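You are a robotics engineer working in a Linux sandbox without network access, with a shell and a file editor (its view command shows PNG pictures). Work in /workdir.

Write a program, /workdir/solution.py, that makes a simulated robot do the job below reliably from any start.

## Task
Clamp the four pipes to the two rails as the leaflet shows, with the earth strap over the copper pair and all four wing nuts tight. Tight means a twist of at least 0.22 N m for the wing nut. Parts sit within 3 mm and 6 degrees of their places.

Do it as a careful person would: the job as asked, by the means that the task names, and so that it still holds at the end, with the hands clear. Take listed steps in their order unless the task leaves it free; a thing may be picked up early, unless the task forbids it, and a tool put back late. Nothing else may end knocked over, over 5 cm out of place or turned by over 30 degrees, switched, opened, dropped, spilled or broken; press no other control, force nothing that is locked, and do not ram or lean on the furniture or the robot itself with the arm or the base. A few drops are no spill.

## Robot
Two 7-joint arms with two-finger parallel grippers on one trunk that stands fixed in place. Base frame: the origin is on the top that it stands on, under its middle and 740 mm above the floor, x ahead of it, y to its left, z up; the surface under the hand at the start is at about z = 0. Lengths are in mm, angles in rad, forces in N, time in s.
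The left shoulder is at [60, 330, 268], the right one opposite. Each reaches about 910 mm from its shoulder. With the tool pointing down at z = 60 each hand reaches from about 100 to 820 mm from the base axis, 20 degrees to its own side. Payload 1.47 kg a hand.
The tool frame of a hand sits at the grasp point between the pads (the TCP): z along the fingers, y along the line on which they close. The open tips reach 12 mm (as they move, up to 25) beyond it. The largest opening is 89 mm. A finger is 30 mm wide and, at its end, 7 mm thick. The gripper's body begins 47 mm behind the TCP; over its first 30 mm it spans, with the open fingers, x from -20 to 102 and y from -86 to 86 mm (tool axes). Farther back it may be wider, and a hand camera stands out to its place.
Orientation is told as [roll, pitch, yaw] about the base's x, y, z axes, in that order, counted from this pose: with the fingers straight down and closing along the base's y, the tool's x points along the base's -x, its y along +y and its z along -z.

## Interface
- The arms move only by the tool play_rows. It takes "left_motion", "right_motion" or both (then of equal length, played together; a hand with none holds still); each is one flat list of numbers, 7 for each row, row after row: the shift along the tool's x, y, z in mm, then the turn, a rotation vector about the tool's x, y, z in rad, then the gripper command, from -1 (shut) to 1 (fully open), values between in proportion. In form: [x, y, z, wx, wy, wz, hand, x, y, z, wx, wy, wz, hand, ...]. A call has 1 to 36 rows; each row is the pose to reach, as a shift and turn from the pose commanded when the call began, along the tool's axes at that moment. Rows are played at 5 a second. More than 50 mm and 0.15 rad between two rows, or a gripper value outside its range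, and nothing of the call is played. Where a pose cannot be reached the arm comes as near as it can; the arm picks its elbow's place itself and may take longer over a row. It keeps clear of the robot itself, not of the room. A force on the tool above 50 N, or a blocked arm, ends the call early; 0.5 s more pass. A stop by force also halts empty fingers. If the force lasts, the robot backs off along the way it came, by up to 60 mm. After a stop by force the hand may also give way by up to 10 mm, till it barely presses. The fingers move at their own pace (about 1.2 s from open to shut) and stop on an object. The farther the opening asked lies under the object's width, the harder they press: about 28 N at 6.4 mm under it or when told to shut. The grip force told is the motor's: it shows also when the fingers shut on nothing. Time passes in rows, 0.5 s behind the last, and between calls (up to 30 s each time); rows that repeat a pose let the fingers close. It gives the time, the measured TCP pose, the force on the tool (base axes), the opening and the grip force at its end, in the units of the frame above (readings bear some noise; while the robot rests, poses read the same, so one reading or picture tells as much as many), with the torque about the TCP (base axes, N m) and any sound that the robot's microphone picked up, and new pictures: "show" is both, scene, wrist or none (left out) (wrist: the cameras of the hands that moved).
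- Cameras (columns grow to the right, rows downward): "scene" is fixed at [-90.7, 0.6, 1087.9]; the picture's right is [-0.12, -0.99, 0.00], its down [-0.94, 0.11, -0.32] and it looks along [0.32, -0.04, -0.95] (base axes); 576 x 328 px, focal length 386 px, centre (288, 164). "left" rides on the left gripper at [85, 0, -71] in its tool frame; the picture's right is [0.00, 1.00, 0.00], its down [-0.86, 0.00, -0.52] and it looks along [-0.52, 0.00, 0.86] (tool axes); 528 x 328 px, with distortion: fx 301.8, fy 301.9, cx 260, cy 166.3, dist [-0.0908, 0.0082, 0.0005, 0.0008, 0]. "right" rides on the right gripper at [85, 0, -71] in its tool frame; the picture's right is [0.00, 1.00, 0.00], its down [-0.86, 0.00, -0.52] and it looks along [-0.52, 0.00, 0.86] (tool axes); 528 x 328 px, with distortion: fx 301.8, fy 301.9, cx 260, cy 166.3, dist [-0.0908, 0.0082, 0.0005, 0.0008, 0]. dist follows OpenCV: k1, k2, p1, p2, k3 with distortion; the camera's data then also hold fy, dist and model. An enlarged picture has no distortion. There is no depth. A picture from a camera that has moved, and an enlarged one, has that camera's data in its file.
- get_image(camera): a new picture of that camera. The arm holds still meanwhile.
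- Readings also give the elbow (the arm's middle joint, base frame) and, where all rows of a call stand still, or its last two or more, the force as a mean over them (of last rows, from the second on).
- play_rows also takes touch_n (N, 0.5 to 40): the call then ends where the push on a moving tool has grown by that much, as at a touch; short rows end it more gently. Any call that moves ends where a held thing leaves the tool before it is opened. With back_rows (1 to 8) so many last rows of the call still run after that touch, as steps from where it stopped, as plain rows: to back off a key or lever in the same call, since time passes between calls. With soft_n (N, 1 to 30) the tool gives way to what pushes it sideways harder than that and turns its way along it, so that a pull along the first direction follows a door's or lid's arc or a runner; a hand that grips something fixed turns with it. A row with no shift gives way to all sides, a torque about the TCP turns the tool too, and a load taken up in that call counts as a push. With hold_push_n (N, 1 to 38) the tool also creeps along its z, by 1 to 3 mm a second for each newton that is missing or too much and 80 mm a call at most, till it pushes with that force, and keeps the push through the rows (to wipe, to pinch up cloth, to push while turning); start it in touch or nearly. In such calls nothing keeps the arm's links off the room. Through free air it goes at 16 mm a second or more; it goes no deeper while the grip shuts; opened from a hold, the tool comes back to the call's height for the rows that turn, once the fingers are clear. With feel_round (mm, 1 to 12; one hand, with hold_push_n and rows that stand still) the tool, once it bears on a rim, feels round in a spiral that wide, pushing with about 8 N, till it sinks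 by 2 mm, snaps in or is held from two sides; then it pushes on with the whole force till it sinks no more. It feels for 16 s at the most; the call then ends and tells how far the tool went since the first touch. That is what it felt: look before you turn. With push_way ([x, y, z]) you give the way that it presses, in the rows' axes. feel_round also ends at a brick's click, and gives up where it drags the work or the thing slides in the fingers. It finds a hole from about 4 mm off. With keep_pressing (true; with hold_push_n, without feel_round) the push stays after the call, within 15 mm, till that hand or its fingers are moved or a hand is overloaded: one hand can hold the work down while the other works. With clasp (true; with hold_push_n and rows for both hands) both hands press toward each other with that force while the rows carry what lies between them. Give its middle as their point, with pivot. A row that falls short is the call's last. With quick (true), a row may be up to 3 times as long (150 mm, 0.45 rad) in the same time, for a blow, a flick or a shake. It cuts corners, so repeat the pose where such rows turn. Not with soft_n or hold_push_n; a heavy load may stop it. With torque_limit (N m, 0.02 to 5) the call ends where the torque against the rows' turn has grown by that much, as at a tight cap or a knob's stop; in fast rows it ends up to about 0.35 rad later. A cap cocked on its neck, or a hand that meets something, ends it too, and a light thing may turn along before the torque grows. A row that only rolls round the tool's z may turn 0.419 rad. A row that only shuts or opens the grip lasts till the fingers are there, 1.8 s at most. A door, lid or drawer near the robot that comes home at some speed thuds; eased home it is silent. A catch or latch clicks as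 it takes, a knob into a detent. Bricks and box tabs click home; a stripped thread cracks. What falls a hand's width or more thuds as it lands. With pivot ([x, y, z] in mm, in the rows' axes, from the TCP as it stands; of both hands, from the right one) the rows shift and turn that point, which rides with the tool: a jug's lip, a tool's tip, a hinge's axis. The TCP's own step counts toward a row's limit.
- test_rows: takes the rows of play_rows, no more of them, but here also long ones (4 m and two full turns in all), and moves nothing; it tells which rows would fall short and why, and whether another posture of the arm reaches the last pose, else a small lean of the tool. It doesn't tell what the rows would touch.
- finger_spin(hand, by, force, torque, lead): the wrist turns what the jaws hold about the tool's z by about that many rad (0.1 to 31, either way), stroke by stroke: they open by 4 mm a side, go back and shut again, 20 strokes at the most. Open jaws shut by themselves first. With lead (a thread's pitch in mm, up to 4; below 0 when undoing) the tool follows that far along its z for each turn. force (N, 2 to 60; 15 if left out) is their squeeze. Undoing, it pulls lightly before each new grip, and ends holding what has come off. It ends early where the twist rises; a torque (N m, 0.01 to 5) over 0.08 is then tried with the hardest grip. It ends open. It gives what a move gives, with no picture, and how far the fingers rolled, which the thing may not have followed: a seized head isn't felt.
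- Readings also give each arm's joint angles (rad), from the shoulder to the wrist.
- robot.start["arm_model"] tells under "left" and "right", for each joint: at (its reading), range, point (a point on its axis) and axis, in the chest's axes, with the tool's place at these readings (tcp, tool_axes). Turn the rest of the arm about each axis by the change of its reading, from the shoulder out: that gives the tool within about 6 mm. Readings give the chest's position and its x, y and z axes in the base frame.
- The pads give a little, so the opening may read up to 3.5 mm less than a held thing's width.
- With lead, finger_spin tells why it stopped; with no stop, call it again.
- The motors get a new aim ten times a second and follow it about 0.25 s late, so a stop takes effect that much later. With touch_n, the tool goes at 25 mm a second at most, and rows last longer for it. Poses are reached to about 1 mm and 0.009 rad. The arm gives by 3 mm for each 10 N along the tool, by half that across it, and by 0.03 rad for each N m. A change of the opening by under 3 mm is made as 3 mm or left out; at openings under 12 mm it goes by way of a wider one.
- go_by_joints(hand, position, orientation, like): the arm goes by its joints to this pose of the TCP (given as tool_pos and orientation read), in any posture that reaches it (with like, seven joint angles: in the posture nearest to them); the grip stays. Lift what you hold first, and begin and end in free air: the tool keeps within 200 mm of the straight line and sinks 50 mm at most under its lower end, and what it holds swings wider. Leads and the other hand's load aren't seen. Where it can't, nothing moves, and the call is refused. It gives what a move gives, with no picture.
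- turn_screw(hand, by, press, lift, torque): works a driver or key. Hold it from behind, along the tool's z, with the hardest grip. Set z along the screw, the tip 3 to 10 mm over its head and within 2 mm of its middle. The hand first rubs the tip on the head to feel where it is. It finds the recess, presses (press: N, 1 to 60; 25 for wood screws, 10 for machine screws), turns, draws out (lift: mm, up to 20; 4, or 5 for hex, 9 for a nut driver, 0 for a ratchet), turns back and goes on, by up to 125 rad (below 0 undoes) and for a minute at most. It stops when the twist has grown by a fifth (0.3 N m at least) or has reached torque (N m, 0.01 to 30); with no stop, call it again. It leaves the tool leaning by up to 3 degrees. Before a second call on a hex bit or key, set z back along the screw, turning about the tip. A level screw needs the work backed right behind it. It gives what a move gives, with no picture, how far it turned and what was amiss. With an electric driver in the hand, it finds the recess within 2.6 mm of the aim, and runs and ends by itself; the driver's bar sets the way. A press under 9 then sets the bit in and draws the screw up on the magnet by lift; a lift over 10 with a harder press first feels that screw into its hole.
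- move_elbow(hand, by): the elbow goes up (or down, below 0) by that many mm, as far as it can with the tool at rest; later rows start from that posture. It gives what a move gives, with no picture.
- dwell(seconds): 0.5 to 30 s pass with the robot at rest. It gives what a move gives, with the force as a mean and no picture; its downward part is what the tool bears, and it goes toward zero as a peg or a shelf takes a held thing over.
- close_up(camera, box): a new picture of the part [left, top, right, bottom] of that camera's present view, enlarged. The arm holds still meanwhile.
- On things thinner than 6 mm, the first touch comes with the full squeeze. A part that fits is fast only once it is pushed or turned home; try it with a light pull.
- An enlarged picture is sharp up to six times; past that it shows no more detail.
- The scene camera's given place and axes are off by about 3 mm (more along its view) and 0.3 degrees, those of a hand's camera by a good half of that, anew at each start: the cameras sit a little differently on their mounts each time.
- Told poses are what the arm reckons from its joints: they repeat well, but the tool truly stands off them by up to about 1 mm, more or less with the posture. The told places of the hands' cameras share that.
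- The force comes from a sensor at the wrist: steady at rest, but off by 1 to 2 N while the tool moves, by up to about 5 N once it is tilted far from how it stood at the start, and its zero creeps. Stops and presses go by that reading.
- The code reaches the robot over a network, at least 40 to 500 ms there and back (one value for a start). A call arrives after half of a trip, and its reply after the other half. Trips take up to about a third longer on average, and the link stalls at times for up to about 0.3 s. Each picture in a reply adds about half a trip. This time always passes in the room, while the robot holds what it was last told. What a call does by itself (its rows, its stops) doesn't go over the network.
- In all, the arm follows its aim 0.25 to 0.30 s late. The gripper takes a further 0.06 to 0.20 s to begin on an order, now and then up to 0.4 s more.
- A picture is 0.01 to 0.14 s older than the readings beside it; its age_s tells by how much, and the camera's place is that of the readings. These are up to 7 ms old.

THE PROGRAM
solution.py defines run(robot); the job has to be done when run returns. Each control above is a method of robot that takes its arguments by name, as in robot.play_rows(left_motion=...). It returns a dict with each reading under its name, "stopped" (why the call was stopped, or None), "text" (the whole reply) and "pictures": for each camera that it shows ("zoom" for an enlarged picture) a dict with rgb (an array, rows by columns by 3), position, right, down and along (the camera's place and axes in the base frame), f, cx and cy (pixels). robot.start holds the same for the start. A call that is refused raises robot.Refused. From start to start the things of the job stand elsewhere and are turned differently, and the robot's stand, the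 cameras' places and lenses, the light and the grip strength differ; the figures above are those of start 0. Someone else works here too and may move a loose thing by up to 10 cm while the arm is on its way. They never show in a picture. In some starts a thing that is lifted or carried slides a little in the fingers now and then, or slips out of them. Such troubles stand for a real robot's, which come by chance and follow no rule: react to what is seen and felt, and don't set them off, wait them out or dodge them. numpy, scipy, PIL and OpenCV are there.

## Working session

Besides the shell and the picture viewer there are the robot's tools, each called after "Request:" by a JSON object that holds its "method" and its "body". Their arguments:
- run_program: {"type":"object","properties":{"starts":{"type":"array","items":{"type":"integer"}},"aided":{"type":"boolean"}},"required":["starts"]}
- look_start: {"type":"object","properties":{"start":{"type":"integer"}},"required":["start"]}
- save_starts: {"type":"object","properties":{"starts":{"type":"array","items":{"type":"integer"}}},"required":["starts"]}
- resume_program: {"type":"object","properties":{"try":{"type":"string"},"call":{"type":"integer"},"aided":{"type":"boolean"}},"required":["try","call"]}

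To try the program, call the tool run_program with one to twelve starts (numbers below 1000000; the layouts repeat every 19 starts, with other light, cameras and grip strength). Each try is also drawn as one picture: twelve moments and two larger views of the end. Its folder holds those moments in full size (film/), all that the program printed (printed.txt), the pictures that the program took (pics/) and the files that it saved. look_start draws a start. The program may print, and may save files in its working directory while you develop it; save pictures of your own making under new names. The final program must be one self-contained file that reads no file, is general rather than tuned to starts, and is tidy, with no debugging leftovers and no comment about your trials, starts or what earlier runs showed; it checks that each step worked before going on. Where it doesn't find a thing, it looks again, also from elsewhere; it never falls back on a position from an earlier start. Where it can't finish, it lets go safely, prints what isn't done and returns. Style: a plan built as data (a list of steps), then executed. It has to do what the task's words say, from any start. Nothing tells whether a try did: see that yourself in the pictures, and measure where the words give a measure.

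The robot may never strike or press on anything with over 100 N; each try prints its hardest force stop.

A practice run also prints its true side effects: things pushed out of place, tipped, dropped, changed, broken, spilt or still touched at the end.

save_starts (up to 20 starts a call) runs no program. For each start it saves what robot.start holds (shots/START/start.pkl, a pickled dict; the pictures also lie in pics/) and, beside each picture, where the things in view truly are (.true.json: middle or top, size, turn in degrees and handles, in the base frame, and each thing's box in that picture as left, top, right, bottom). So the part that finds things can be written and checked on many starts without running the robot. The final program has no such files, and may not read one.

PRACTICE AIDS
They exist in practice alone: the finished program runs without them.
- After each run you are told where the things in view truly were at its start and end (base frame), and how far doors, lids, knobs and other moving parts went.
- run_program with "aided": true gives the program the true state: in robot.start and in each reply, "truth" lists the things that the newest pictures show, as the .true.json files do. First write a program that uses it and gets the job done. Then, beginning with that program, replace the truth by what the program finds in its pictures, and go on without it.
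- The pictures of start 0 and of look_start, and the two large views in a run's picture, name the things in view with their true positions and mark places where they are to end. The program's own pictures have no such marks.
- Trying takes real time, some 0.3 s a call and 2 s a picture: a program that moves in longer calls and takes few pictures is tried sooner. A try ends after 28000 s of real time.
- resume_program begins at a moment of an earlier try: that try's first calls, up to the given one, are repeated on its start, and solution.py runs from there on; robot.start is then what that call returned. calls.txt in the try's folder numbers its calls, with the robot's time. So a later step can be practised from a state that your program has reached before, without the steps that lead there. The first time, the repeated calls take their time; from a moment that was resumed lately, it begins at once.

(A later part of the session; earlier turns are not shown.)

```bash
cd /workdir; cat src/h_grasp.py src/j_plan.py
```

```text
# ---------------------------------------------------------------------------------------------
# Choosing grasps and places to put things down
# ---------------------------------------------------------------------------------------------


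@dataclass(eq=False)
class Grip:
    """A way to pinch a part, in the part's axes.

    The finger tips go as far as bite below its top; at least overlap of the pads must bear on it.
    A touchy grip suffers more when the hand leans.
    """
    across: tuple
    width: float
    bite: float
    overlap: float
    spare: float = 16
    slides: tuple = (0,)
    centre: tuple = None
    cost: float = 0.0
    touchy: float = 1.0

    @property
    def opening(self):
        return min(FULL_OPENING, self.width + self.spare)

    def middle(self, kind):
        return kind.shape.middle if self.centre is None else np.array(self.centre)


def block_grips(kind, bite):
    length, width, height = kind.shape.high - kind.shape.low
    grips = [Grip((0, 1, 0), width, bite, 7, slides=(0, 16, -16)), Grip((0, 0, 1), height, 14, 7)]
    return grips + [Grip((1, 0, 0), length, bite, 7, cost=2.5)] * int(length < 80)


def pipe_grips(radius):
    return [Grip((0, 1, 0), 2 * radius, radius + 6, 5, spare=9, slides=(0, 20, -20))]


WING_FLATS = Grip((0, 1, 0), 4, 9.5, 7, spare=20)
WING_TIPS = Grip((1, 0, 0), 39, 17, 2.5, spare=9, slides=(0, 7, -7), centre=(0, 0, 19.5), touchy=2.7)
FINGER_BACK, FINGER_EDGES = (Grip((0, 1, 0), width, 17, 0, spare=0) for width in (0, 15))
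GRIPS = {
    SMALL_SADDLE: block_grips(SMALL_SADDLE, 14), LARGE_SADDLE: block_grips(LARGE_SADDLE, 16),
    SMALL_TOP: block_grips(SMALL_TOP, 9.5), LARGE_TOP: block_grips(LARGE_TOP, 10),
    HOT_PIPE: pipe_grips(11), COLD_PIPE: pipe_grips(11), WASTE_PIPE: pipe_grips(16),
    STRAP: [Grip((0, 1, 0), 22, 13, 7, slides=(0, 10, -10)), Grip((0, 0, 1), 12, 13, 7, centre=(0, 0, 14))],
    NUT: [WING_FLATS, WING_TIPS, Grip((0, 0, 1), 21, 17, 2, spare=10, slides=(0, 5, -5), cost=10),
          *(Grip((side * 0.66, 0, -0.75), 31.7, 17, 2, 9, (0, 7, -7), (-side * 3.3, 0, 11.2), 6) for side in (1, -1))]}
PITCHES, ROLLS = (0, 10, -10, 20, -20, 30, -30, 45, -45), (0, 10, -10, 20, -20, 30, -30)
PUSHERS = [*product([FINGER_BACK], (90, -90), (0, -15)), *product([FINGER_EDGES], (0, 180), (0, 15, 30))]
PUSH_GAP, PUSH_LOSS = 5, 15
LOOK_RAY = np.array([-np.sin(np.radians(25)), 0, np.cos(np.radians(25))])


@dataclass(eq=False)
class Grasp:
    """The tool's pose at a part, and either the part's pose in the shut fingers or the way it is pushed."""
    grip: Grip
    tool: np.ndarray
    held: np.ndarray
    cost: float
    push: tuple = (0, 0, 0)
    arm: Arm = None
    posture: np.ndarray = None
    direct: bool = False

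    @property
    def before(self):
        return self.tool @ shift(z=-self.grip.bite - 18)

    @property
    def path(self):
        poses = self.arm.aim, self.before, self.tool, shift(*self.push) @ self.tool
        return [step for start, goal in zip(poses, poses[1:]) for step in self.arm.line(goal, start=start)]


@dataclass(eq=False)
class Load:
    """What a hand holds, with its pose in the tool, which is a guess if it turned as the fingers shut."""
    kind: Kind
    place: np.ndarray
    grip: Grip
    known: bool = True


def plain_hold(kind):
    """A part as it lies in the fingers when it was taken upright, from straight above."""
    grip = GRIPS[kind][0]
    return Load(kind, inverse(downward((0, 0, kind.shape.high[2] - grip.bite + tip_length(grip.width)), 0)), grip)


def look_pose(tool, shape, place):
    """A tool pose, turned like the given one, from which the camera has the whole part in view."""
    seen = CAMERA[:3, 3] + max(190, 2.7 * shape.radius) * LOOK_RAY
    return pose(moved(place, shape.middle) - tool[:3, :3] @ seen, tool[:3, :3])


def overlaps(tools, part, grip):
    """How far the pads reach over the part, on the side where it is least."""
    points, depths = part.kind.shape.points, []
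    for side in (1, -1):
        touched = points[side * (points - grip.middle(part.kind)) @ grip.across > grip.width / 2 - 1.2]
        local = moved(np.linalg.inv(tools) @ part.place, touched)
        depths.append(np.where(np.abs(local[..., 0]) < 14.5, tip_length(grip.width) - local[..., 2], -9).max(1))
    return np.minimum(*depths)


def pinched(tool, part, grip):
    """The part's pose in the tool, once the pads have turned it square and brought it to the middle."""
    held = inverse(tool) @ part.place
    centre, across = moved(held, grip.middle(part.kind)), held[:3, :3] @ grip.across
    axis = np.cross(across, (0, np.sign(across[1]), 0))
    return nudge(np.r_[centre * (1, 0, 1), unit(axis) * np.arcsin(np.linalg.norm(axis))]) @ shift(*-centre) @ held


def grasps(space, part):
    """The grasps at which the hand has room, whichever arm takes them."""
    points, found = moved(part.place, part.kind.shape.points), []
    for grip in GRIPS[part.kind]:
        across = part.place[:3, :3] @ grip.across
        slope = np.degrees(np.arcsin(across[2].clip(-1, 1)))
        choices = np.array([choice for choice in product((0, 180), grip.slides, PITCHES, ROLLS)
                            if abs(choice[3] - slope) < 27])
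        if not len(choices):
            continue
        frame = shift(*moved(part.place, grip.middle(part.kind))[:2]) @ turn('z', np.degrees(np.arctan2(-across[0], across[1])))
        along = moved(inverse(frame), points)[:, 0]
        tops = {slide: min(points[:, 2].max(), points[np.abs(along - slide) < 14.5, 2].max(initial=0) + 1)
                for slide in grip.slides}
        deep = shift(z=grip.bite / 2 - tip_length(grip.width))
        tools = np.array([frame @ shift(slide, 0, tops[slide] - grip.bite / 2) @ turn('x', roll)
                          @ downward((0, 0, 0), flip, pitch) @ deep for flip, slide, pitch, roll in choices])
        askew = np.abs(choices[:, 3] - (slope - np.clip(slope, -12, 12)))
        costs = grip.cost + np.abs(choices) @ (0, 1 / 14, grip.touchy / 12, grip.touchy / 10) + 0.3 * grip.touchy * askew
        best = np.full(len(choices), np.inf)
        lifts = np.zeros(len(choices))
        for margin, tightness in ((4, 0), (2, 1), (0, 7)):
            lift = np.maximum(0, 0.8 - space.headroom(tools, finger_points(grip.opening, grip.width), margin))
            lifted = np.array([raised(tool, height) for tool, height in zip(tools, lift)])
            overlap = overlaps(lifted, part, grip)
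            cost = np.where(overlap >= grip.overlap, costs + tightness + 3 * grip.overlap / overlap.clip(1), np.inf)
            lifts, best = np.where(cost < best, lift, lifts), np.minimum(cost, best)
        for i in np.flatnonzero(np.isfinite(best)):
            tool = raised(tools[i], lifts[i])
            found.append(Grasp(grip, tool, pinched(tool, part, grip), best[i]))
    return found


def awkwardness(space, arms, outlines):
    """A cost for how hard a part is to take from each of these places, given as the corners of the part."""
    middles = outlines.mean(1)
    cramped = sum(cost * (space.ground(outlines, margin).max(1) > height)
                  for margin, height, cost in ((8, 0, 4), (18, 0, 3), (30, 20, 3), (60, 40, 3)))
    radii = np.min([[arm.radius(middle) for middle in middles] for arm in arms], 0)
    return (cramped + np.interp(radii, (70, 100, 150, 200, 260, 560, 700), (40, 16, 7, 3, 0, 0, 6))
            + np.interp(middles[:, 0], (0, 120), (8, 0)))


def push_cost(part):
    """The least that it costs to push a part and then to take it."""
    return 8 if part.place[2, 2] > 0.9 else 13 if part.kind is NUT else 21


def pushers(height):
    """Ways to set the fingers against a part of this height that lies ahead along x; with their grips and costs."""
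    for (grip, flip, ahead), aside in product(PUSHERS, range(-45, 46, 15)):
        axes = turn('y', ahead) @ turn('x', aside) @ downward((0, 0, 0), flip)
        x, y, z = moved(axes, finger_points(grip.width, grip.width)).T
        front, side = x[z < z.min() + height + 3].max(), y[z < z.min() + 7].mean()
        for off in (0, 6, -6) if not aside else (0, -4 * np.sign(aside)):
            cost = (ahead / 17) ** 2 + abs(aside) / 10 + abs(off) / 2
            yield grip, shift(-PUSH_GAP - front, off - side, 1.5 - z.min()) @ axes, cost


def pushes(space, arms, part):
    """Strokes of the fingers that slide a part along the table to where it is easier to take."""
    corners = moved(part.place, part.kind.shape.points[::2])
    bottom, height = corners[:, 2].min(), np.ptp(corners[:, 2])
    lengths, settings, found = np.arange(0, 191, 10), list(pushers(height)), []
    for bearing in heading(part.place) + np.arange(0, 360, 15):
        frame = shift(*part.middle[:2]) @ turn('z', bearing)
        slides = lengths[:, None] * frame[:3, 0]
        sunk = (space.ground(corners + slides[:, None]) > corners[:, 2] + 1).mean(1)
        free = np.cumprod(sunk < sunk[0] + 0.02) > 0
        awkward = awkwardness(space, arms, corners + np.maximum(0, lengths - PUSH_LOSS)[:, None, None] * frame[:3, 0])
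        astray = np.max([awkwardness(space, arms, corners + (slides + side * frame[:3, 1])[:, None]) for side in (20, -20)], 0)
        costs = (push_cost(part) + awkward + 10 * (awkward > awkward[0] - 3) + lengths / 150
                 + np.maximum.accumulate((astray - awkward[0]).clip(0) * (lengths > 10)) / 4)
        costs = np.where(lengths < 40, np.inf, costs)[free]
        rear = frame @ shift(moved(inverse(frame), corners)[:, 0].min(), 0, bottom)
        for grip, setting, cost in settings if np.isfinite(costs).any() else ():
            tool, tips = rear @ setting, finger_points(grip.width, grip.width)
            if space.headroom(tool, tips, 2) < 1.5 - 0.3 * height:
                continue
            path = np.array([shift(*slide) @ tool for slide in slides[free]])
            lifts = np.maximum.accumulate(np.maximum(0, 1.5 - space.headroom(path, tips, 2)))
            able = (lifts < 0.3 * height) & (space.headroom(path, body_points(grip.width), 6) > 3)
            totals = np.where(np.cumprod(able), costs + lifts / 2 + cost, np.inf)
            found += [Grasp(grip, raised(tool, lifts[i]), None, totals[i], slides[i] + PUSH_GAP * frame[:3, 0])
                      for i in {totals[:count].argmin() for count in (6, 11, 20)} if np.isfinite(totals[i])]
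    return found


def strain(arm, joints, opening):
    """A cost for postures that are far folded or stretched, near the end of the wrist's roll, or near a column."""
    wrists = moved(arm.chain.forward(joints)[0], [(0, 0, -WRIST_LENGTH)])[:, 0]
    radii = np.linalg.norm(wrists[:, :2] - arm.chain.shoulder[:2], axis=1)
    return (np.interp(radii, (190, 260, 560, 700), (1.5, 0, 0, 2)) + np.interp(abs(joints[:, 6]), (1.6, 3), (0, 1))
            + np.interp(self_gaps(arm.chain, joints, opening), (-3, 6, 40), (3, 1, 0)) + 2 * abs(turned_over(joints)))


def within_reach(arm, space, part, options):
    """Those of the grasps that this arm can look at and come to, with the arm's strain in their cost."""
    kept = []
    for grip in {option.grip for option in options}:
        some = [option for option in options if option.grip is grip]
        tools = np.array([option.tool for option in some])
        looks = np.array([look_pose(tool, part.kind.shape, part.place) for tool in tools])
        joints, able = space.reach(arm, tools, grip.opening, 0, 0.5)
        for back in (12, 30, 55):
            able &= space.fits_hand(tools @ shift(z=-back), grip.opening, 0, 0.5)
        able[able] = space.reach(arm, looks[able], grip.opening, 6, 8, joints[able])[1]
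        if some[0].held is None:
            ends = np.array([shift(*option.push) @ option.tool for option in some])
            able[able] = space.reach(arm, ends[able], grip.opening, 0, 0.5, joints[able])[1]
        costs = strain(arm, joints, grip.opening)
        kept += [replace(some[i], arm=arm, posture=joints[i], cost=some[i].cost + costs[i]) for i in np.flatnonzero(able)]
    return kept


def righting(kind, place):
    """Turns in which a part may be put down, the best first, with a cost for how far from upright it then lies.

    A part that is let go tipped falls over by itself.
    """
    def either_way(axis, angle, cost):
        return [(turn(axis, side * angle), cost) for side in (1, -1)]

    as_it_is = pose(axes=settled(kind, place)[:3, :3])
    if kind is NUT:
        return [*(way for tip in (0, 24, 28, 32, 36, 40) for way in either_way('x', tip, max(0, tip - 30) / 5)), (as_it_is, 8)]
    ways = [(np.eye(4), 0), *(way for tip in (30, 34, 38) for way in either_way('x', tip, tip / 3 - 8))]
    ways += either_way('x', 126, 9) * (kind is STRAP)
    return [*ways, *either_way('y', 90, 8) * int(abs(place[2, 0]) < 0.7 and kind.rests is BLOCK_RESTS), (as_it_is, 16)]


def set_down_pose(load, rest):
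    """The tool's pose when the load is over the origin, in this turn and as low as the hand can open; and its height."""
    place, grip = rest @ shift(*-load.kind.shape.middle), load.grip
    tool = raised(place, -moved(place, load.kind.shape.corners)[:, 2].min()) @ inverse(load.place)
    height = max(0, 3 - moved(tool, body_points(grip.opening))[:, 2].min(),
                 -0.5 - moved(tool, finger_points(grip.opening, grip.width))[:, 2].min())
    return raised(tool, height), height


def ways_down(load, place):
    """Tool poses that put a load, which was taken in this pose, on the table at the origin; with their costs."""
    ways = [(cost, *set_down_pose(load, rest)) for rest, cost in righting(load.kind, place)]
    return [(cost + height / 4 + max(0, lean(tool) - 45) / 30, tool) for cost, tool, height in ways
            if lean(tool) < 73 and height <= (0 if load.kind is NUT else 15)]


def set_down_poses(arm, space, tool, user):
    """That tool pose at free spots which the user arm reaches well, the best first."""
    load = arm.load
    spots = lattice((160, 560), span(720, arm.chain.shoulder[1]), (0, 0), 40)
    spots = spots[(space.ground(spots, load.kind.shape.radius + 36) == 0) & (np.abs(spots[:, 1]) < 1000)]
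    costs = np.array([np.interp(user.radius(spot), (150, 300, 520, 700), (9, 0, 0, 4))
                      + np.interp(arm.radius(spot), (150, 300, 520, 700), (5, 0, 0, 2))
                      + np.interp(spot[0], (160, 320), (3, 0))
                      + np.linalg.norm(spot - arm.aim[:3, 3]) / 400 for spot in spots])
    best = np.argsort(costs)[:30]
    tools = np.array([shift(*spots[i]) @ turn('z', yaw) @ tool for i in best for yaw in range(0, 360, 30)])
    joints, able = space.reach(arm, [raised(tool, 6) for tool in tools], load.grip.opening, 12, 3)
    costs = np.repeat(costs[best], 12) + strain(arm, joints, load.grip.opening) + np.abs(joints - arm.joints).sum(1) / 7
    costs += np.interp(np.abs(joints[:, 6]), (0.4, 0.7), (1, 0))
    return [tools[i] for i in np.argsort(costs) if able[i]]
# ---------------------------------------------------------------------------------------------
# The plan
# ---------------------------------------------------------------------------------------------

ATTEMPTS = 20


@dataclass
class Step:
    """A part to mount, with its seat and the tips of its studs in the plate's axes."""
    name: str
    kind: Kind
    work: callable
    seat: np.ndarray
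    studs: tuple = ()
    yaws: tuple = (0, 180)
    lean: float = 22
    sweep: int = 0
    fetch: bool = True

    @property
    def entry(self):
        """How far over its seat the part meets the studs."""
        return self.studs[0][2] - self.seat[2, 3]

    def accepts(self, load):
        """Whether a part that is held this way can be mounted."""
        upright = lean(self.seat @ inverse(load.place)) < self.lean
        return load.kind is self.kind and upright and (load.kind is not NUT or load.grip is WING_FLATS)


def make_plan():
    """The steps in the leaflet's order."""
    saddles, pipes, tops, straps, nuts = [], [], [], [], []
    for saddle, top, (y, tip), offset, pair in ((SMALL_SADDLE, SMALL_TOP, SMALL_STUD, 21, (HOT_PIPE, COLD_PIPE)),
                                                (LARGE_SADDLE, LARGE_TOP, LARGE_STUD, 26, (WASTE_PIPE, WASTE_PIPE))):
        axis = RAIL_TOP - KEY_DEPTH + saddle.shape.high[2] + 1.5
        face = axis + 0.7 + top.shape.high[2]
        studs = [(x, y, tip) for x in RAILS]
        for pipe, side, where in zip(pair, (1, -1), ('left', 'right')):
            pipes.append(Step(f'{pipe.name} in the {where} grooves', pipe, lay_in, shift(0, y + side * offset, axis)))
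        if saddle is SMALL_SADDLE:
            straps.append(Step('earth strap over the copper pair', STRAP, slip_on, shift(0, y, face), studs))
            face += STRAP_THICKNESS
        for x, stud, rail in zip(RAILS, studs, ('near', 'far')):
            across = shift(x, y) @ turn('z', 90)
            saddles.append(Step(f'{saddle.name} on the {rail} rail', saddle, slip_on,
                                raised(across, RAIL_TOP - KEY_DEPTH), [stud]))
            tops.append(Step(f'{top.name} on the {rail} rail', top, slip_on, raised(across, axis + 0.7), [stud]))
            nuts.append(Step(f'wing nut on the {rail} {top.name}', NUT, start_nut, shift(x, y, face), [stud],
                             yaws=range(0, 360, 15), lean=4, sweep=120))
            nuts.append(replace(nuts[-1], name=f'{nuts[-1].name} tight', work=tighten, sweep=SECTOR, fetch=False))
    room = Step('room beside the plate', None, make_room, shift(), fetch=False)
    return [*saddles, room, *pipes, *tops, *straps, *nuts]


def carry_out(place, step):
    """Do one step; after trouble look again and try anew."""
    place.refused, place.detours, missing, mountings = [], Counter(), None, 0
    for _ in range(ATTEMPTS):
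        try:
            if missing:
                lost, missing = missing, None
                place.losses.append((lost.kind, lost.near))
                place.search(lost.kind, lost.near)
            arm = next((arm for arm in place.arms if arm.load), None)
            if arm:
                place.lift_clear(arm)
            elif not step.fetch:
                return step.work(place, step)
            else:
                grasp = place.take(step, place.choose(step))
                arm, mountings = grasp.arm, 3 * grasp.direct
            if mountings:
                mountings -= 1
                return step.work(place, arm, step)
            if arm.load:
                if step.kind and not any(place.seat_poses(user, step, plain_hold(step.kind)) for user in place.arms):
                    place.refused.clear()
                place.set_down(arm, place.user_of(step))
                place.detours['relay'] += 1
        except Trouble as trouble:
            print(f'{step.name}: {trouble}')
            missing = trouble if isinstance(trouble, Missing) else None
    if step.kind:
        raise Trouble(f'gave up after {ATTEMPTS} attempts')


def run(robot):
    plan = make_plan()
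    place = Workplace(robot, [step.kind for step in plan if step.fetch])
    try:
        place.survey()
        while plan:
            carry_out(place, plan[0])
            print('done:', plan.pop(0).name)
    except Exception as trouble:
        print(f'stopped: {trouble}')
        print('not done:', '; '.join(step.name for step in plan))
    for arm in place.arms:
        place.withdraw(arm)
```

```bash
cd /workdir; sed -n 1,330p src/i_job.py
```

```text
# ---------------------------------------------------------------------------------------------
# Looking, fetching and putting down
# ---------------------------------------------------------------------------------------------

RELAY_COST, RELEASE, SECTOR, SPIN_OPENING = 4, 7, 210, 50
SLIDES = [*product((-4, 0, 4), (0, 4, 8), (-16, -8, 0, 8, 16)), *product(range(-24, 25, 4), (0,), (0,))]


class Workplace:
    """Both arms and what they know of the room."""

    def __init__(self, robot, kinds):
        self.arms = [Arm(robot, side) for side in ('left', 'right')]
        self.arms[1].other, self.arms[0].other = self.arms
        self.room = Room([arm.chain.shoulder for arm in self.arms])
        self.kinds, self.plates, self.mishaps, self.losses, self.phantoms = kinds, {}, [], [], []
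        self.refused, self.detours = [], Counter()

    def wanted(self, kind):
        return self.kinds.count(kind) - sum(part.kind is kind for part in self.room.mounted)

    def user_of(self, step):
        """The arm that is best placed for the step's seat."""
        def drawbacks(arm):
            unable = step.kind is not None and not self.seat_poses(arm, step, plain_hold(step.kind))
            return unable, abs(arm.radius(moved(self.plates[arm], step.seat[:3, 3])) - 450)
        return min(self.plates, key=drawbacks)

    def send(self, arm, goal, final=None):
        (posture,), (able,) = arm.chain.postures(goal, None if final is None else arm.chain.postures(final)[0])
        return able and travel(arm, self.room.space(), goal, posture)

    def park(self, arm):
        if distance(arm.aim, arm.parking) > 20:
            self.send(arm, arm.parking)

    def move(self, arm, goal, final=None):
        """Take an arm through free air to a pose from which it can go on to the final one; tells whether it did."""
        self.park(arm.other)
        return self.send(arm, goal, final)

    def view(self, arm, target, reach, bearing=None, pitch=25):
        """Bring the camera to where it sees the target, as near to that bearing and pitch as it can get."""
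        space, choices = self.room.space(), np.array(list(product(range(0, 360, 20), (30, 15, 0, -15))))
        tools = np.array([viewpoint(target, turned, reach, tipped, above=8) for turned, tipped in choices])
        joints, able = space.reach(arm, tools, round(arm.opening), 16, 30)
        able &= space.in_sight((tools @ CAMERA)[:, :3, 3], target)
        costs = np.abs(choices[:, 1] - pitch) / 15 + strain(arm, joints, arm.opening) + (
            0.5 * np.abs(joints - arm.joints).sum(1) if bearing is None
            else np.abs((choices[:, 0] - bearing + 180) % 360 - 180) / 15)
        return any(self.move(arm, tools[i]) for i in [i for i in np.argsort(costs) if able[i]][:6])

    def sweep(self, depth):
        """Pictures of the whole table, taken along a line at this depth."""
        pictures = []
        for arm in self.arms[::-1]:
            shoulder = arm.chain.shoulder[1]
            for y in shoulder + np.sign(shoulder) * np.arange(-230, 571, 200):
                outward = 90 * np.sign(y - shoulder)
                if any(self.move(arm, viewpoint((depth, y, 0), b, 450, 21, 10)) for b in (outward, -outward)):
                    pictures += [arm.photo(box) for box in ((0, 0, 330, 215), (198, 0, 528, 215))]
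        return pictures

    def survey(self):
        """Find the plate, the rack, the leaflet and the loose parts."""
        for arm in self.arms:
            if arm.aim[2, 3] < 350:
                arm.go(raised(arm.aim, 350 - arm.aim[2, 3]))
        pictures = []
        for depth in (320, 400, 260):
            pictures += self.sweep(depth)
            table = TopView(pictures)
            (plate, _), (rack, _), (leaflet, _) = found = [
                find_fixture(pictures, shape, table.match(pattern, yaws)) for shape, pattern, yaws in (
                    (PLATE, PLATE_PATTERN, range(-90, 90, 5)), (RACK, RACK_PATTERN, range(-90, 90, 5)),
                    (LEAFLET_FRONT, LEAFLET_PATTERN, range(-45, 45, 3)))]
            if all(borne > least for (_, borne), least in zip(found, (0.55, 0.25, 0.35))):
                break
        else:
            raise Trouble("the plate, the rack and the leaflet didn't all show")
        self.room.fixtures += [(RACK, rack), (LEAFLET, leaflet), (PLATE, plate)]
        for picture in pictures:
            self.take_in(picture, set(self.kinds))
        self.room.clutter = TopView(pictures, self.room.things()).clutter(TALLEST)
        for arm in self.arms[::-1]:
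            self.calibrate(arm)

    def calibrate(self, arm):
        """Measure the plate, and how the arm's camera sits, from four sides."""
        plate, pictures = self.room.fixtures[-1][1], []
        middle = moved(plate, (0, 0, 30))
        if arm.radius(middle) > 760:
            return
        outward = np.degrees(np.arctan2(*(middle - arm.chain.shoulder)[1::-1]))
        for bearing, pitch, reach in ((-120, 10, 330), (-40, 25, 300), (40, 0, 330), (130, 15, 300)):
            if self.view(arm, middle, reach, outward + bearing, pitch):
                pictures.append(arm.photo((40, 0, 488, 278)))
        if len(pictures) < 3:
            return
        mount, plate, borne = calibrate(pictures, PLATE, plate)
        if borne > 0.6:
            plate = max((plate, plate @ turn('z', 180)),
                        key=lambda place: support([match_edges(picture, STUDS, place, 1) for picture in pictures]))
            arm.mount, self.plates[arm], self.room.fixtures[-1] = mount, plate, (PLATE, plate)

    def take_in(self, picture, kinds, every_rest=False):
        """Bring the list of loose parts up to date with a picture."""
        room = self.room
        settled = picture.shown(room.fixtures + [(part.kind.shape, part.place) for part in room.mounted])
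        for seen in sorted(spot_parts(picture, kinds, settled, every_rest), key=lambda part: -part.quality):
            rivals = [part for part in room.loose if np.linalg.norm(part.middle - seen.middle) < 18]
            if self.is_likely(seen) and seen.quality > max([DOUBTFUL] + [part.quality for part in rivals]):
                room.loose = [part for part in room.loose if part not in rivals] + [seen]

    def is_likely(self, seen):
        """Whether a sighting is neither of the robot, nor of the leaflet, nor of what was mistaken before."""
        on_robot = any(np.linalg.norm(seen.middle[:2] - foot[:2, 3]) < 62 for _, foot in self.room.fixtures[:3])
        x, y, _ = moved(inverse(self.room.fixtures[-2][1]), seen.middle)
        mistaken = seen.quality < 0.85 and any(
            part.kind is seen.kind and np.linalg.norm(part.middle - seen.middle) < 12 for part in self.phantoms)
        return not (on_robot or mistaken or (x > 0 and abs(y) < 215))

    def scan(self, kind, spot, bearing):
        """Look at a spot of the table; tells whether a part of this kind has turned up there."""
        def sure():
            return sum(part.kind is kind and part.quality > SURE for part in self.room.loose)
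        spot = np.array([*spot[:2], min(40, self.room.space().ground(spot))])
        for arm in sorted(self.arms, key=lambda arm: abs(arm.radius(spot) - 350)):
            if self.view(arm, spot, 330, bearing):
                picture, before = arm.photo((40, 0, 488, 278)), sure()
                self.room.loose = [part for part in self.room.loose if not vanished(picture, part)]
                before = min(before, sure())
                self.take_in(picture, {other for other in self.kinds if self.wanted(other)})
                if sure() <= before:
                    self.take_in(picture, {kind}, every_rest=True)
                return sure() > before
        return False

    def search(self, kind, near):
        """Look for a part of this kind: around where it may be, where one was lost before, and all over the table."""
        if any(self.scan(kind, near, bearing) for bearing in (None, 0, 120, 240)):
            return
        if sum(part.kind is kind and part.quality > SURE for part in self.room.loose) >= self.wanted(kind):
            return
        lost_at = [spot for other, spot in self.losses[::-1] if other is kind and spot is not near]
        spots = lattice((90, 550), span(600, self.room.fixtures[-1][1][1, 3]), (0, 0), 240)
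        spots = sorted(spots, key=lambda spot: min(np.linalg.norm((spot - other)[:2]) for other in (near, *lost_at)))
        views = [*product(lost_at[:2], (60, 180, 300)), *product(spots, [None])]
        if not any(self.scan(kind, *view) for view in views):
            self.phantoms.clear()

    def inspect(self, arm, part):
        """Measure a loose part from close by."""
        kind, shape = part.kind, part.kind.shape
        picture = arm.photo_of(moved(part.place, shape.corners), 18)
        others = picture.shown(self.room.things(without=part))

        def refit(place, slack):
            place, borne = fit([picture], shape, place, slack, 4, others=others)
            return Sighting(kind, place, borne * likeness(picture, shape, place, others))
        seen = refit(part.place, (4, 4, 0.3, 0.5, 0.5, 4))
        if seen.quality < 0.8 or kind is NUT:
            spot = moved(part.place, shape.middle if kind.anchor is None else kind.anchor)
            floor = max(0, moved(part.place, shape.corners)[:, 2].min())
            rival = sight(picture, kind, (*spot[:2], floor * (floor > 2)), 14, range(len(kind.rests)), others)
            seen = max(seen, refit(rival.place, (2, 2, 0.5, 3, 3, 2)), key=lambda option: option.quality)
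        if seen.quality < SURE - 0.1 * (part.quality > SURE):
            self.room.loose.remove(part)
            self.phantoms.append(part)
            raise Missing(f"the {kind.name} isn't where it was seen", kind, part.middle)
        part.place, part.quality = seen.place, max(seen.quality, SURE + 0.01)

    def is_refused(self, arm, tool):
        return any(by is arm and distance(tool, other) < 12 and angle_between(tool, other) < 7
                   for by, other in self.refused)

    def seat_poses(self, arm, step, load, headroom=0.5):
        """Tool poses at which the arm can mount what it holds, with their costs, the best first."""
        if arm not in self.plates:
            return []
        space, seat, grip = self.room.space(), self.plates[arm] @ step.seat, load.grip
        tools = np.array([seat @ turn('z', yaw) @ inverse(load.place) for yaw in step.yaws])
        joints, able = space.reach(arm, tools, grip.width + RELEASE, 0, headroom)
        able &= (lean(tools) < step.lean) & space.reach(arm, raised(tools, 75), grip.width, 6, 3, joints)[1]
        costs = strain(arm, joints, grip.opening) + lean(tools) / 15
        if step.kind is NUT:
            for angle in range(30, step.sweep + 1, 30):
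                turned = joints + np.eye(7)[6] * arm.chain.clockwise * np.radians(angle)
                able &= np.abs(turned[:, 6]) < arm.chain.limits[6, 1] - 0.05
                able &= space.fits_hand(tools @ turn('z', angle), SPIN_OPENING, 2, 0.5)
                costs = np.maximum(costs, strain(arm, turned, SPIN_OPENING))
            outward = self.plates[arm][:3, 0] * np.sign(step.seat[0, 3])
            costs += 2 * step.fetch * (1 + tools[:, :3, 0] @ outward)
        return sorted(((costs[i], tools[i]) for i in np.flatnonzero(able) if not self.is_refused(arm, tools[i])),
                      key=lambda option: option[0])

    def best_grasp(self, step, part):
        """The cheapest way on with this part: straight to the step's seat, by way of a free spot, or a push."""
        space = self.room.space(without=part)
        setback = 4 * sum(np.linalg.norm(spot - part.middle) < 25 for spot in self.mishaps)
        best = None
        for option in self.ranked(space, part, grasps(space, part)):
            if best and option.cost + setback >= best.cost:
                break
            load = Load(part.kind, option.held, option.grip)
            ways = [(RELAY_COST + 2 * self.detours['relay'] + cost, False)
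                    for cost, _ in ways_down(load, option.tool @ option.held)[:1]]
            if step.accepts(load):
                ways += [(cost / 2, True) for cost, _ in self.seat_poses(option.arm, step, load)[:1]]
            for cost, direct in ways:
                if not best or option.cost + setback + cost < best.cost:
                    best = replace(option, cost=option.cost + setback + cost, direct=direct)
        limit = best.cost - 2 * self.detours['push'] if best else np.inf
        strokes = pushes(space, self.arms, part) if push_cost(part) < limit else []
        strokes = sorted((stroke for stroke in strokes if stroke.cost < limit), key=lambda stroke: stroke.cost)
        for first in range(0, len(strokes), 600):
            options = self.ranked(space, part, strokes[first:first + 600])
            if options and options[0].cost < limit:
                return options[0]
        return best

    def ranked(self, space, part, options):
        """The options that an arm can take, the cheapest first."""
        options = [option for arm in self.arms if arm.radius(part.middle) < 850
                   for option in within_reach(arm, space, part, options) if not self.is_refused(arm, option.tool)]
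        for option in options:
            option.cost += 1.5 * (not self.is_looking(option, part))
        return sorted(options, key=lambda option: option.cost)

    @staticmethod
    def is_looking(grasp, part):
        look = look_pose(grasp.tool, part.kind.shape, part.place)
        return (distance(grasp.arm.aim, look) < 30 and angle_between(grasp.arm.aim, look) < 25
                and turned_over(grasp.arm.joints) == turned_over(grasp.posture))

    def choose(self, step):
        """The part of the step's kind that is easiest to take."""
        for searched in (False, True):
            parts = sorted((part for part in self.room.loose if part.kind is step.kind), key=lambda part: -part.quality)
            plans = [(self.best_grasp(step, part), part, rank >= self.wanted(step.kind))
                     for rank, part in enumerate(parts) if rank < self.wanted(step.kind) or part.quality > SURE]
            plans = [(grasp.cost + 30 * (part.quality < SURE) + 40 * spare * (1 - part.quality), part)
                     for grasp, part, spare in plans if grasp]
            if plans:
                return min(plans, key=lambda plan: plan[0])[1]
            if not searched:
                self.refused.clear()
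                self.search(step.kind, self.room.fixtures[-1][1][:3, 3])
        raise Trouble(f'no {step.kind.name} is to be had')

    def approach(self, step, part):
        """Bring a hand to where it sees the part and can go on to grasp it."""
        measured = False
        for _ in range(40):
            grasp = self.best_grasp(step, part)
            if grasp is None:
                break
            arm = grasp.arm
            self.park(arm.other)
            if abs(arm.grip - grasp.grip.opening) > 1:
                arm.set_grip(grasp.grip.opening)
            if measured and self.is_looking(grasp, part):
                if arm.can(grasp.path):
                    return grasp
            elif arm.could(grasp.tool) and self.move(arm, look_pose(grasp.tool, part.kind.shape, part.place), grasp.tool):
                self.inspect(arm, part)
                measured = True
                continue
            self.refused.append((arm, grasp.tool))
        raise Trouble(f'no hand gets at the {part.kind.name}')

    def take(self, step, part):
        """Pick the part up, or push it to where that can be done; gives the grasp."""
        grasp = self.approach(step, part)
        try:
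            if grasp.arm.go(grasp.before):
                raise Trouble(f"the hand doesn't get down to the {part.kind.name}")
            (self.push if grasp.held is None else self.pick)(part, grasp)
        except Trouble:
            self.refused.append((grasp.arm, grasp.tool))
            self.mishaps.append(part.middle)
            raise
        return grasp

    def push(self, part, grasp):
        arm, tool, way = grasp.arm, grasp.tool, unit(grasp.push)
        stop = arm.go(tool, 5, touch_n=3) or arm.go(shift(*grasp.push) @ tool, 5, touch_n=12)
        self.detours['push'] += 1
        slid = max(0, (arm.tool - tool)[:3, 3] @ way)
        behind = shift(*-min(slid, 4) * way) @ raised(arm.aim, 2)
        arm.play([behind, behind @ shift(z=-20), behind @ shift(z=-45)])
        arm.set_grip(SPIN_OPENING)
        self.room.loose.remove(part)
        self.search(part.kind, part.middle + 0.7 * slid * way)
        if stop and slid < 30:
            raise Trouble(f"the {part.kind.name} can't be pushed that way")

    def pick(self, part, grasp):
        arm, grip, tool = grasp.arm, grasp.grip, grasp.tool
        above = tool @ shift(z=-grip.bite - 30)
        on_floor = overlaps(tool[None], part, grip)[0] < 7 and part.kind is NUT
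        arm.go(raised(tool, -4 * on_floor), 5, touch_n=2 if on_floor else 4)
        if arm.tool[2, 3] > tool[2, 3] + 3:
            arm.go(above)
            raise Trouble(f'the fingers met something on the way to the {part.kind.name}')
        if on_floor:
            arm.go(raised(arm.aim, 1.2))
        arm.set_grip(0)
        width = arm.opening
        as_planned = -3.6 < width - grip.width < 2.5
        if width < 2 or not (as_planned or (part.kind is NUT and grip is not WING_FLATS)):
            arm.set_grip(grip.opening)
            arm.go(above)
            raise Trouble(f'the fingers shut on {width:.0f} mm instead of {grip.width:.0f} mm')
        self.room.loose.remove(part)
        arm.load = Load(part.kind, shift(*-between(tool, arm.tool)[:3] * (1, 0, 1)) @ grasp.held, grip, as_planned)
        arm.go(above, 15)
        self.lift_clear(arm)
        self.measure_load(arm)

    def lift_clear(self, arm):
        """Raise the hand until it and its load are free of the things below."""
        tools = np.array([raised(arm.aim, height) for height in range(0, 100, 10)])
        first = np.argmax(self.room.space().fits_hand(tools, round(arm.opening), 6, 10, arm.load))
        if first:
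            arm.go(tools[first], 15)

    @staticmethod
    def measure_load(arm):
        """See how the load lies in the fingers, in which it may have slid or turned."""
```

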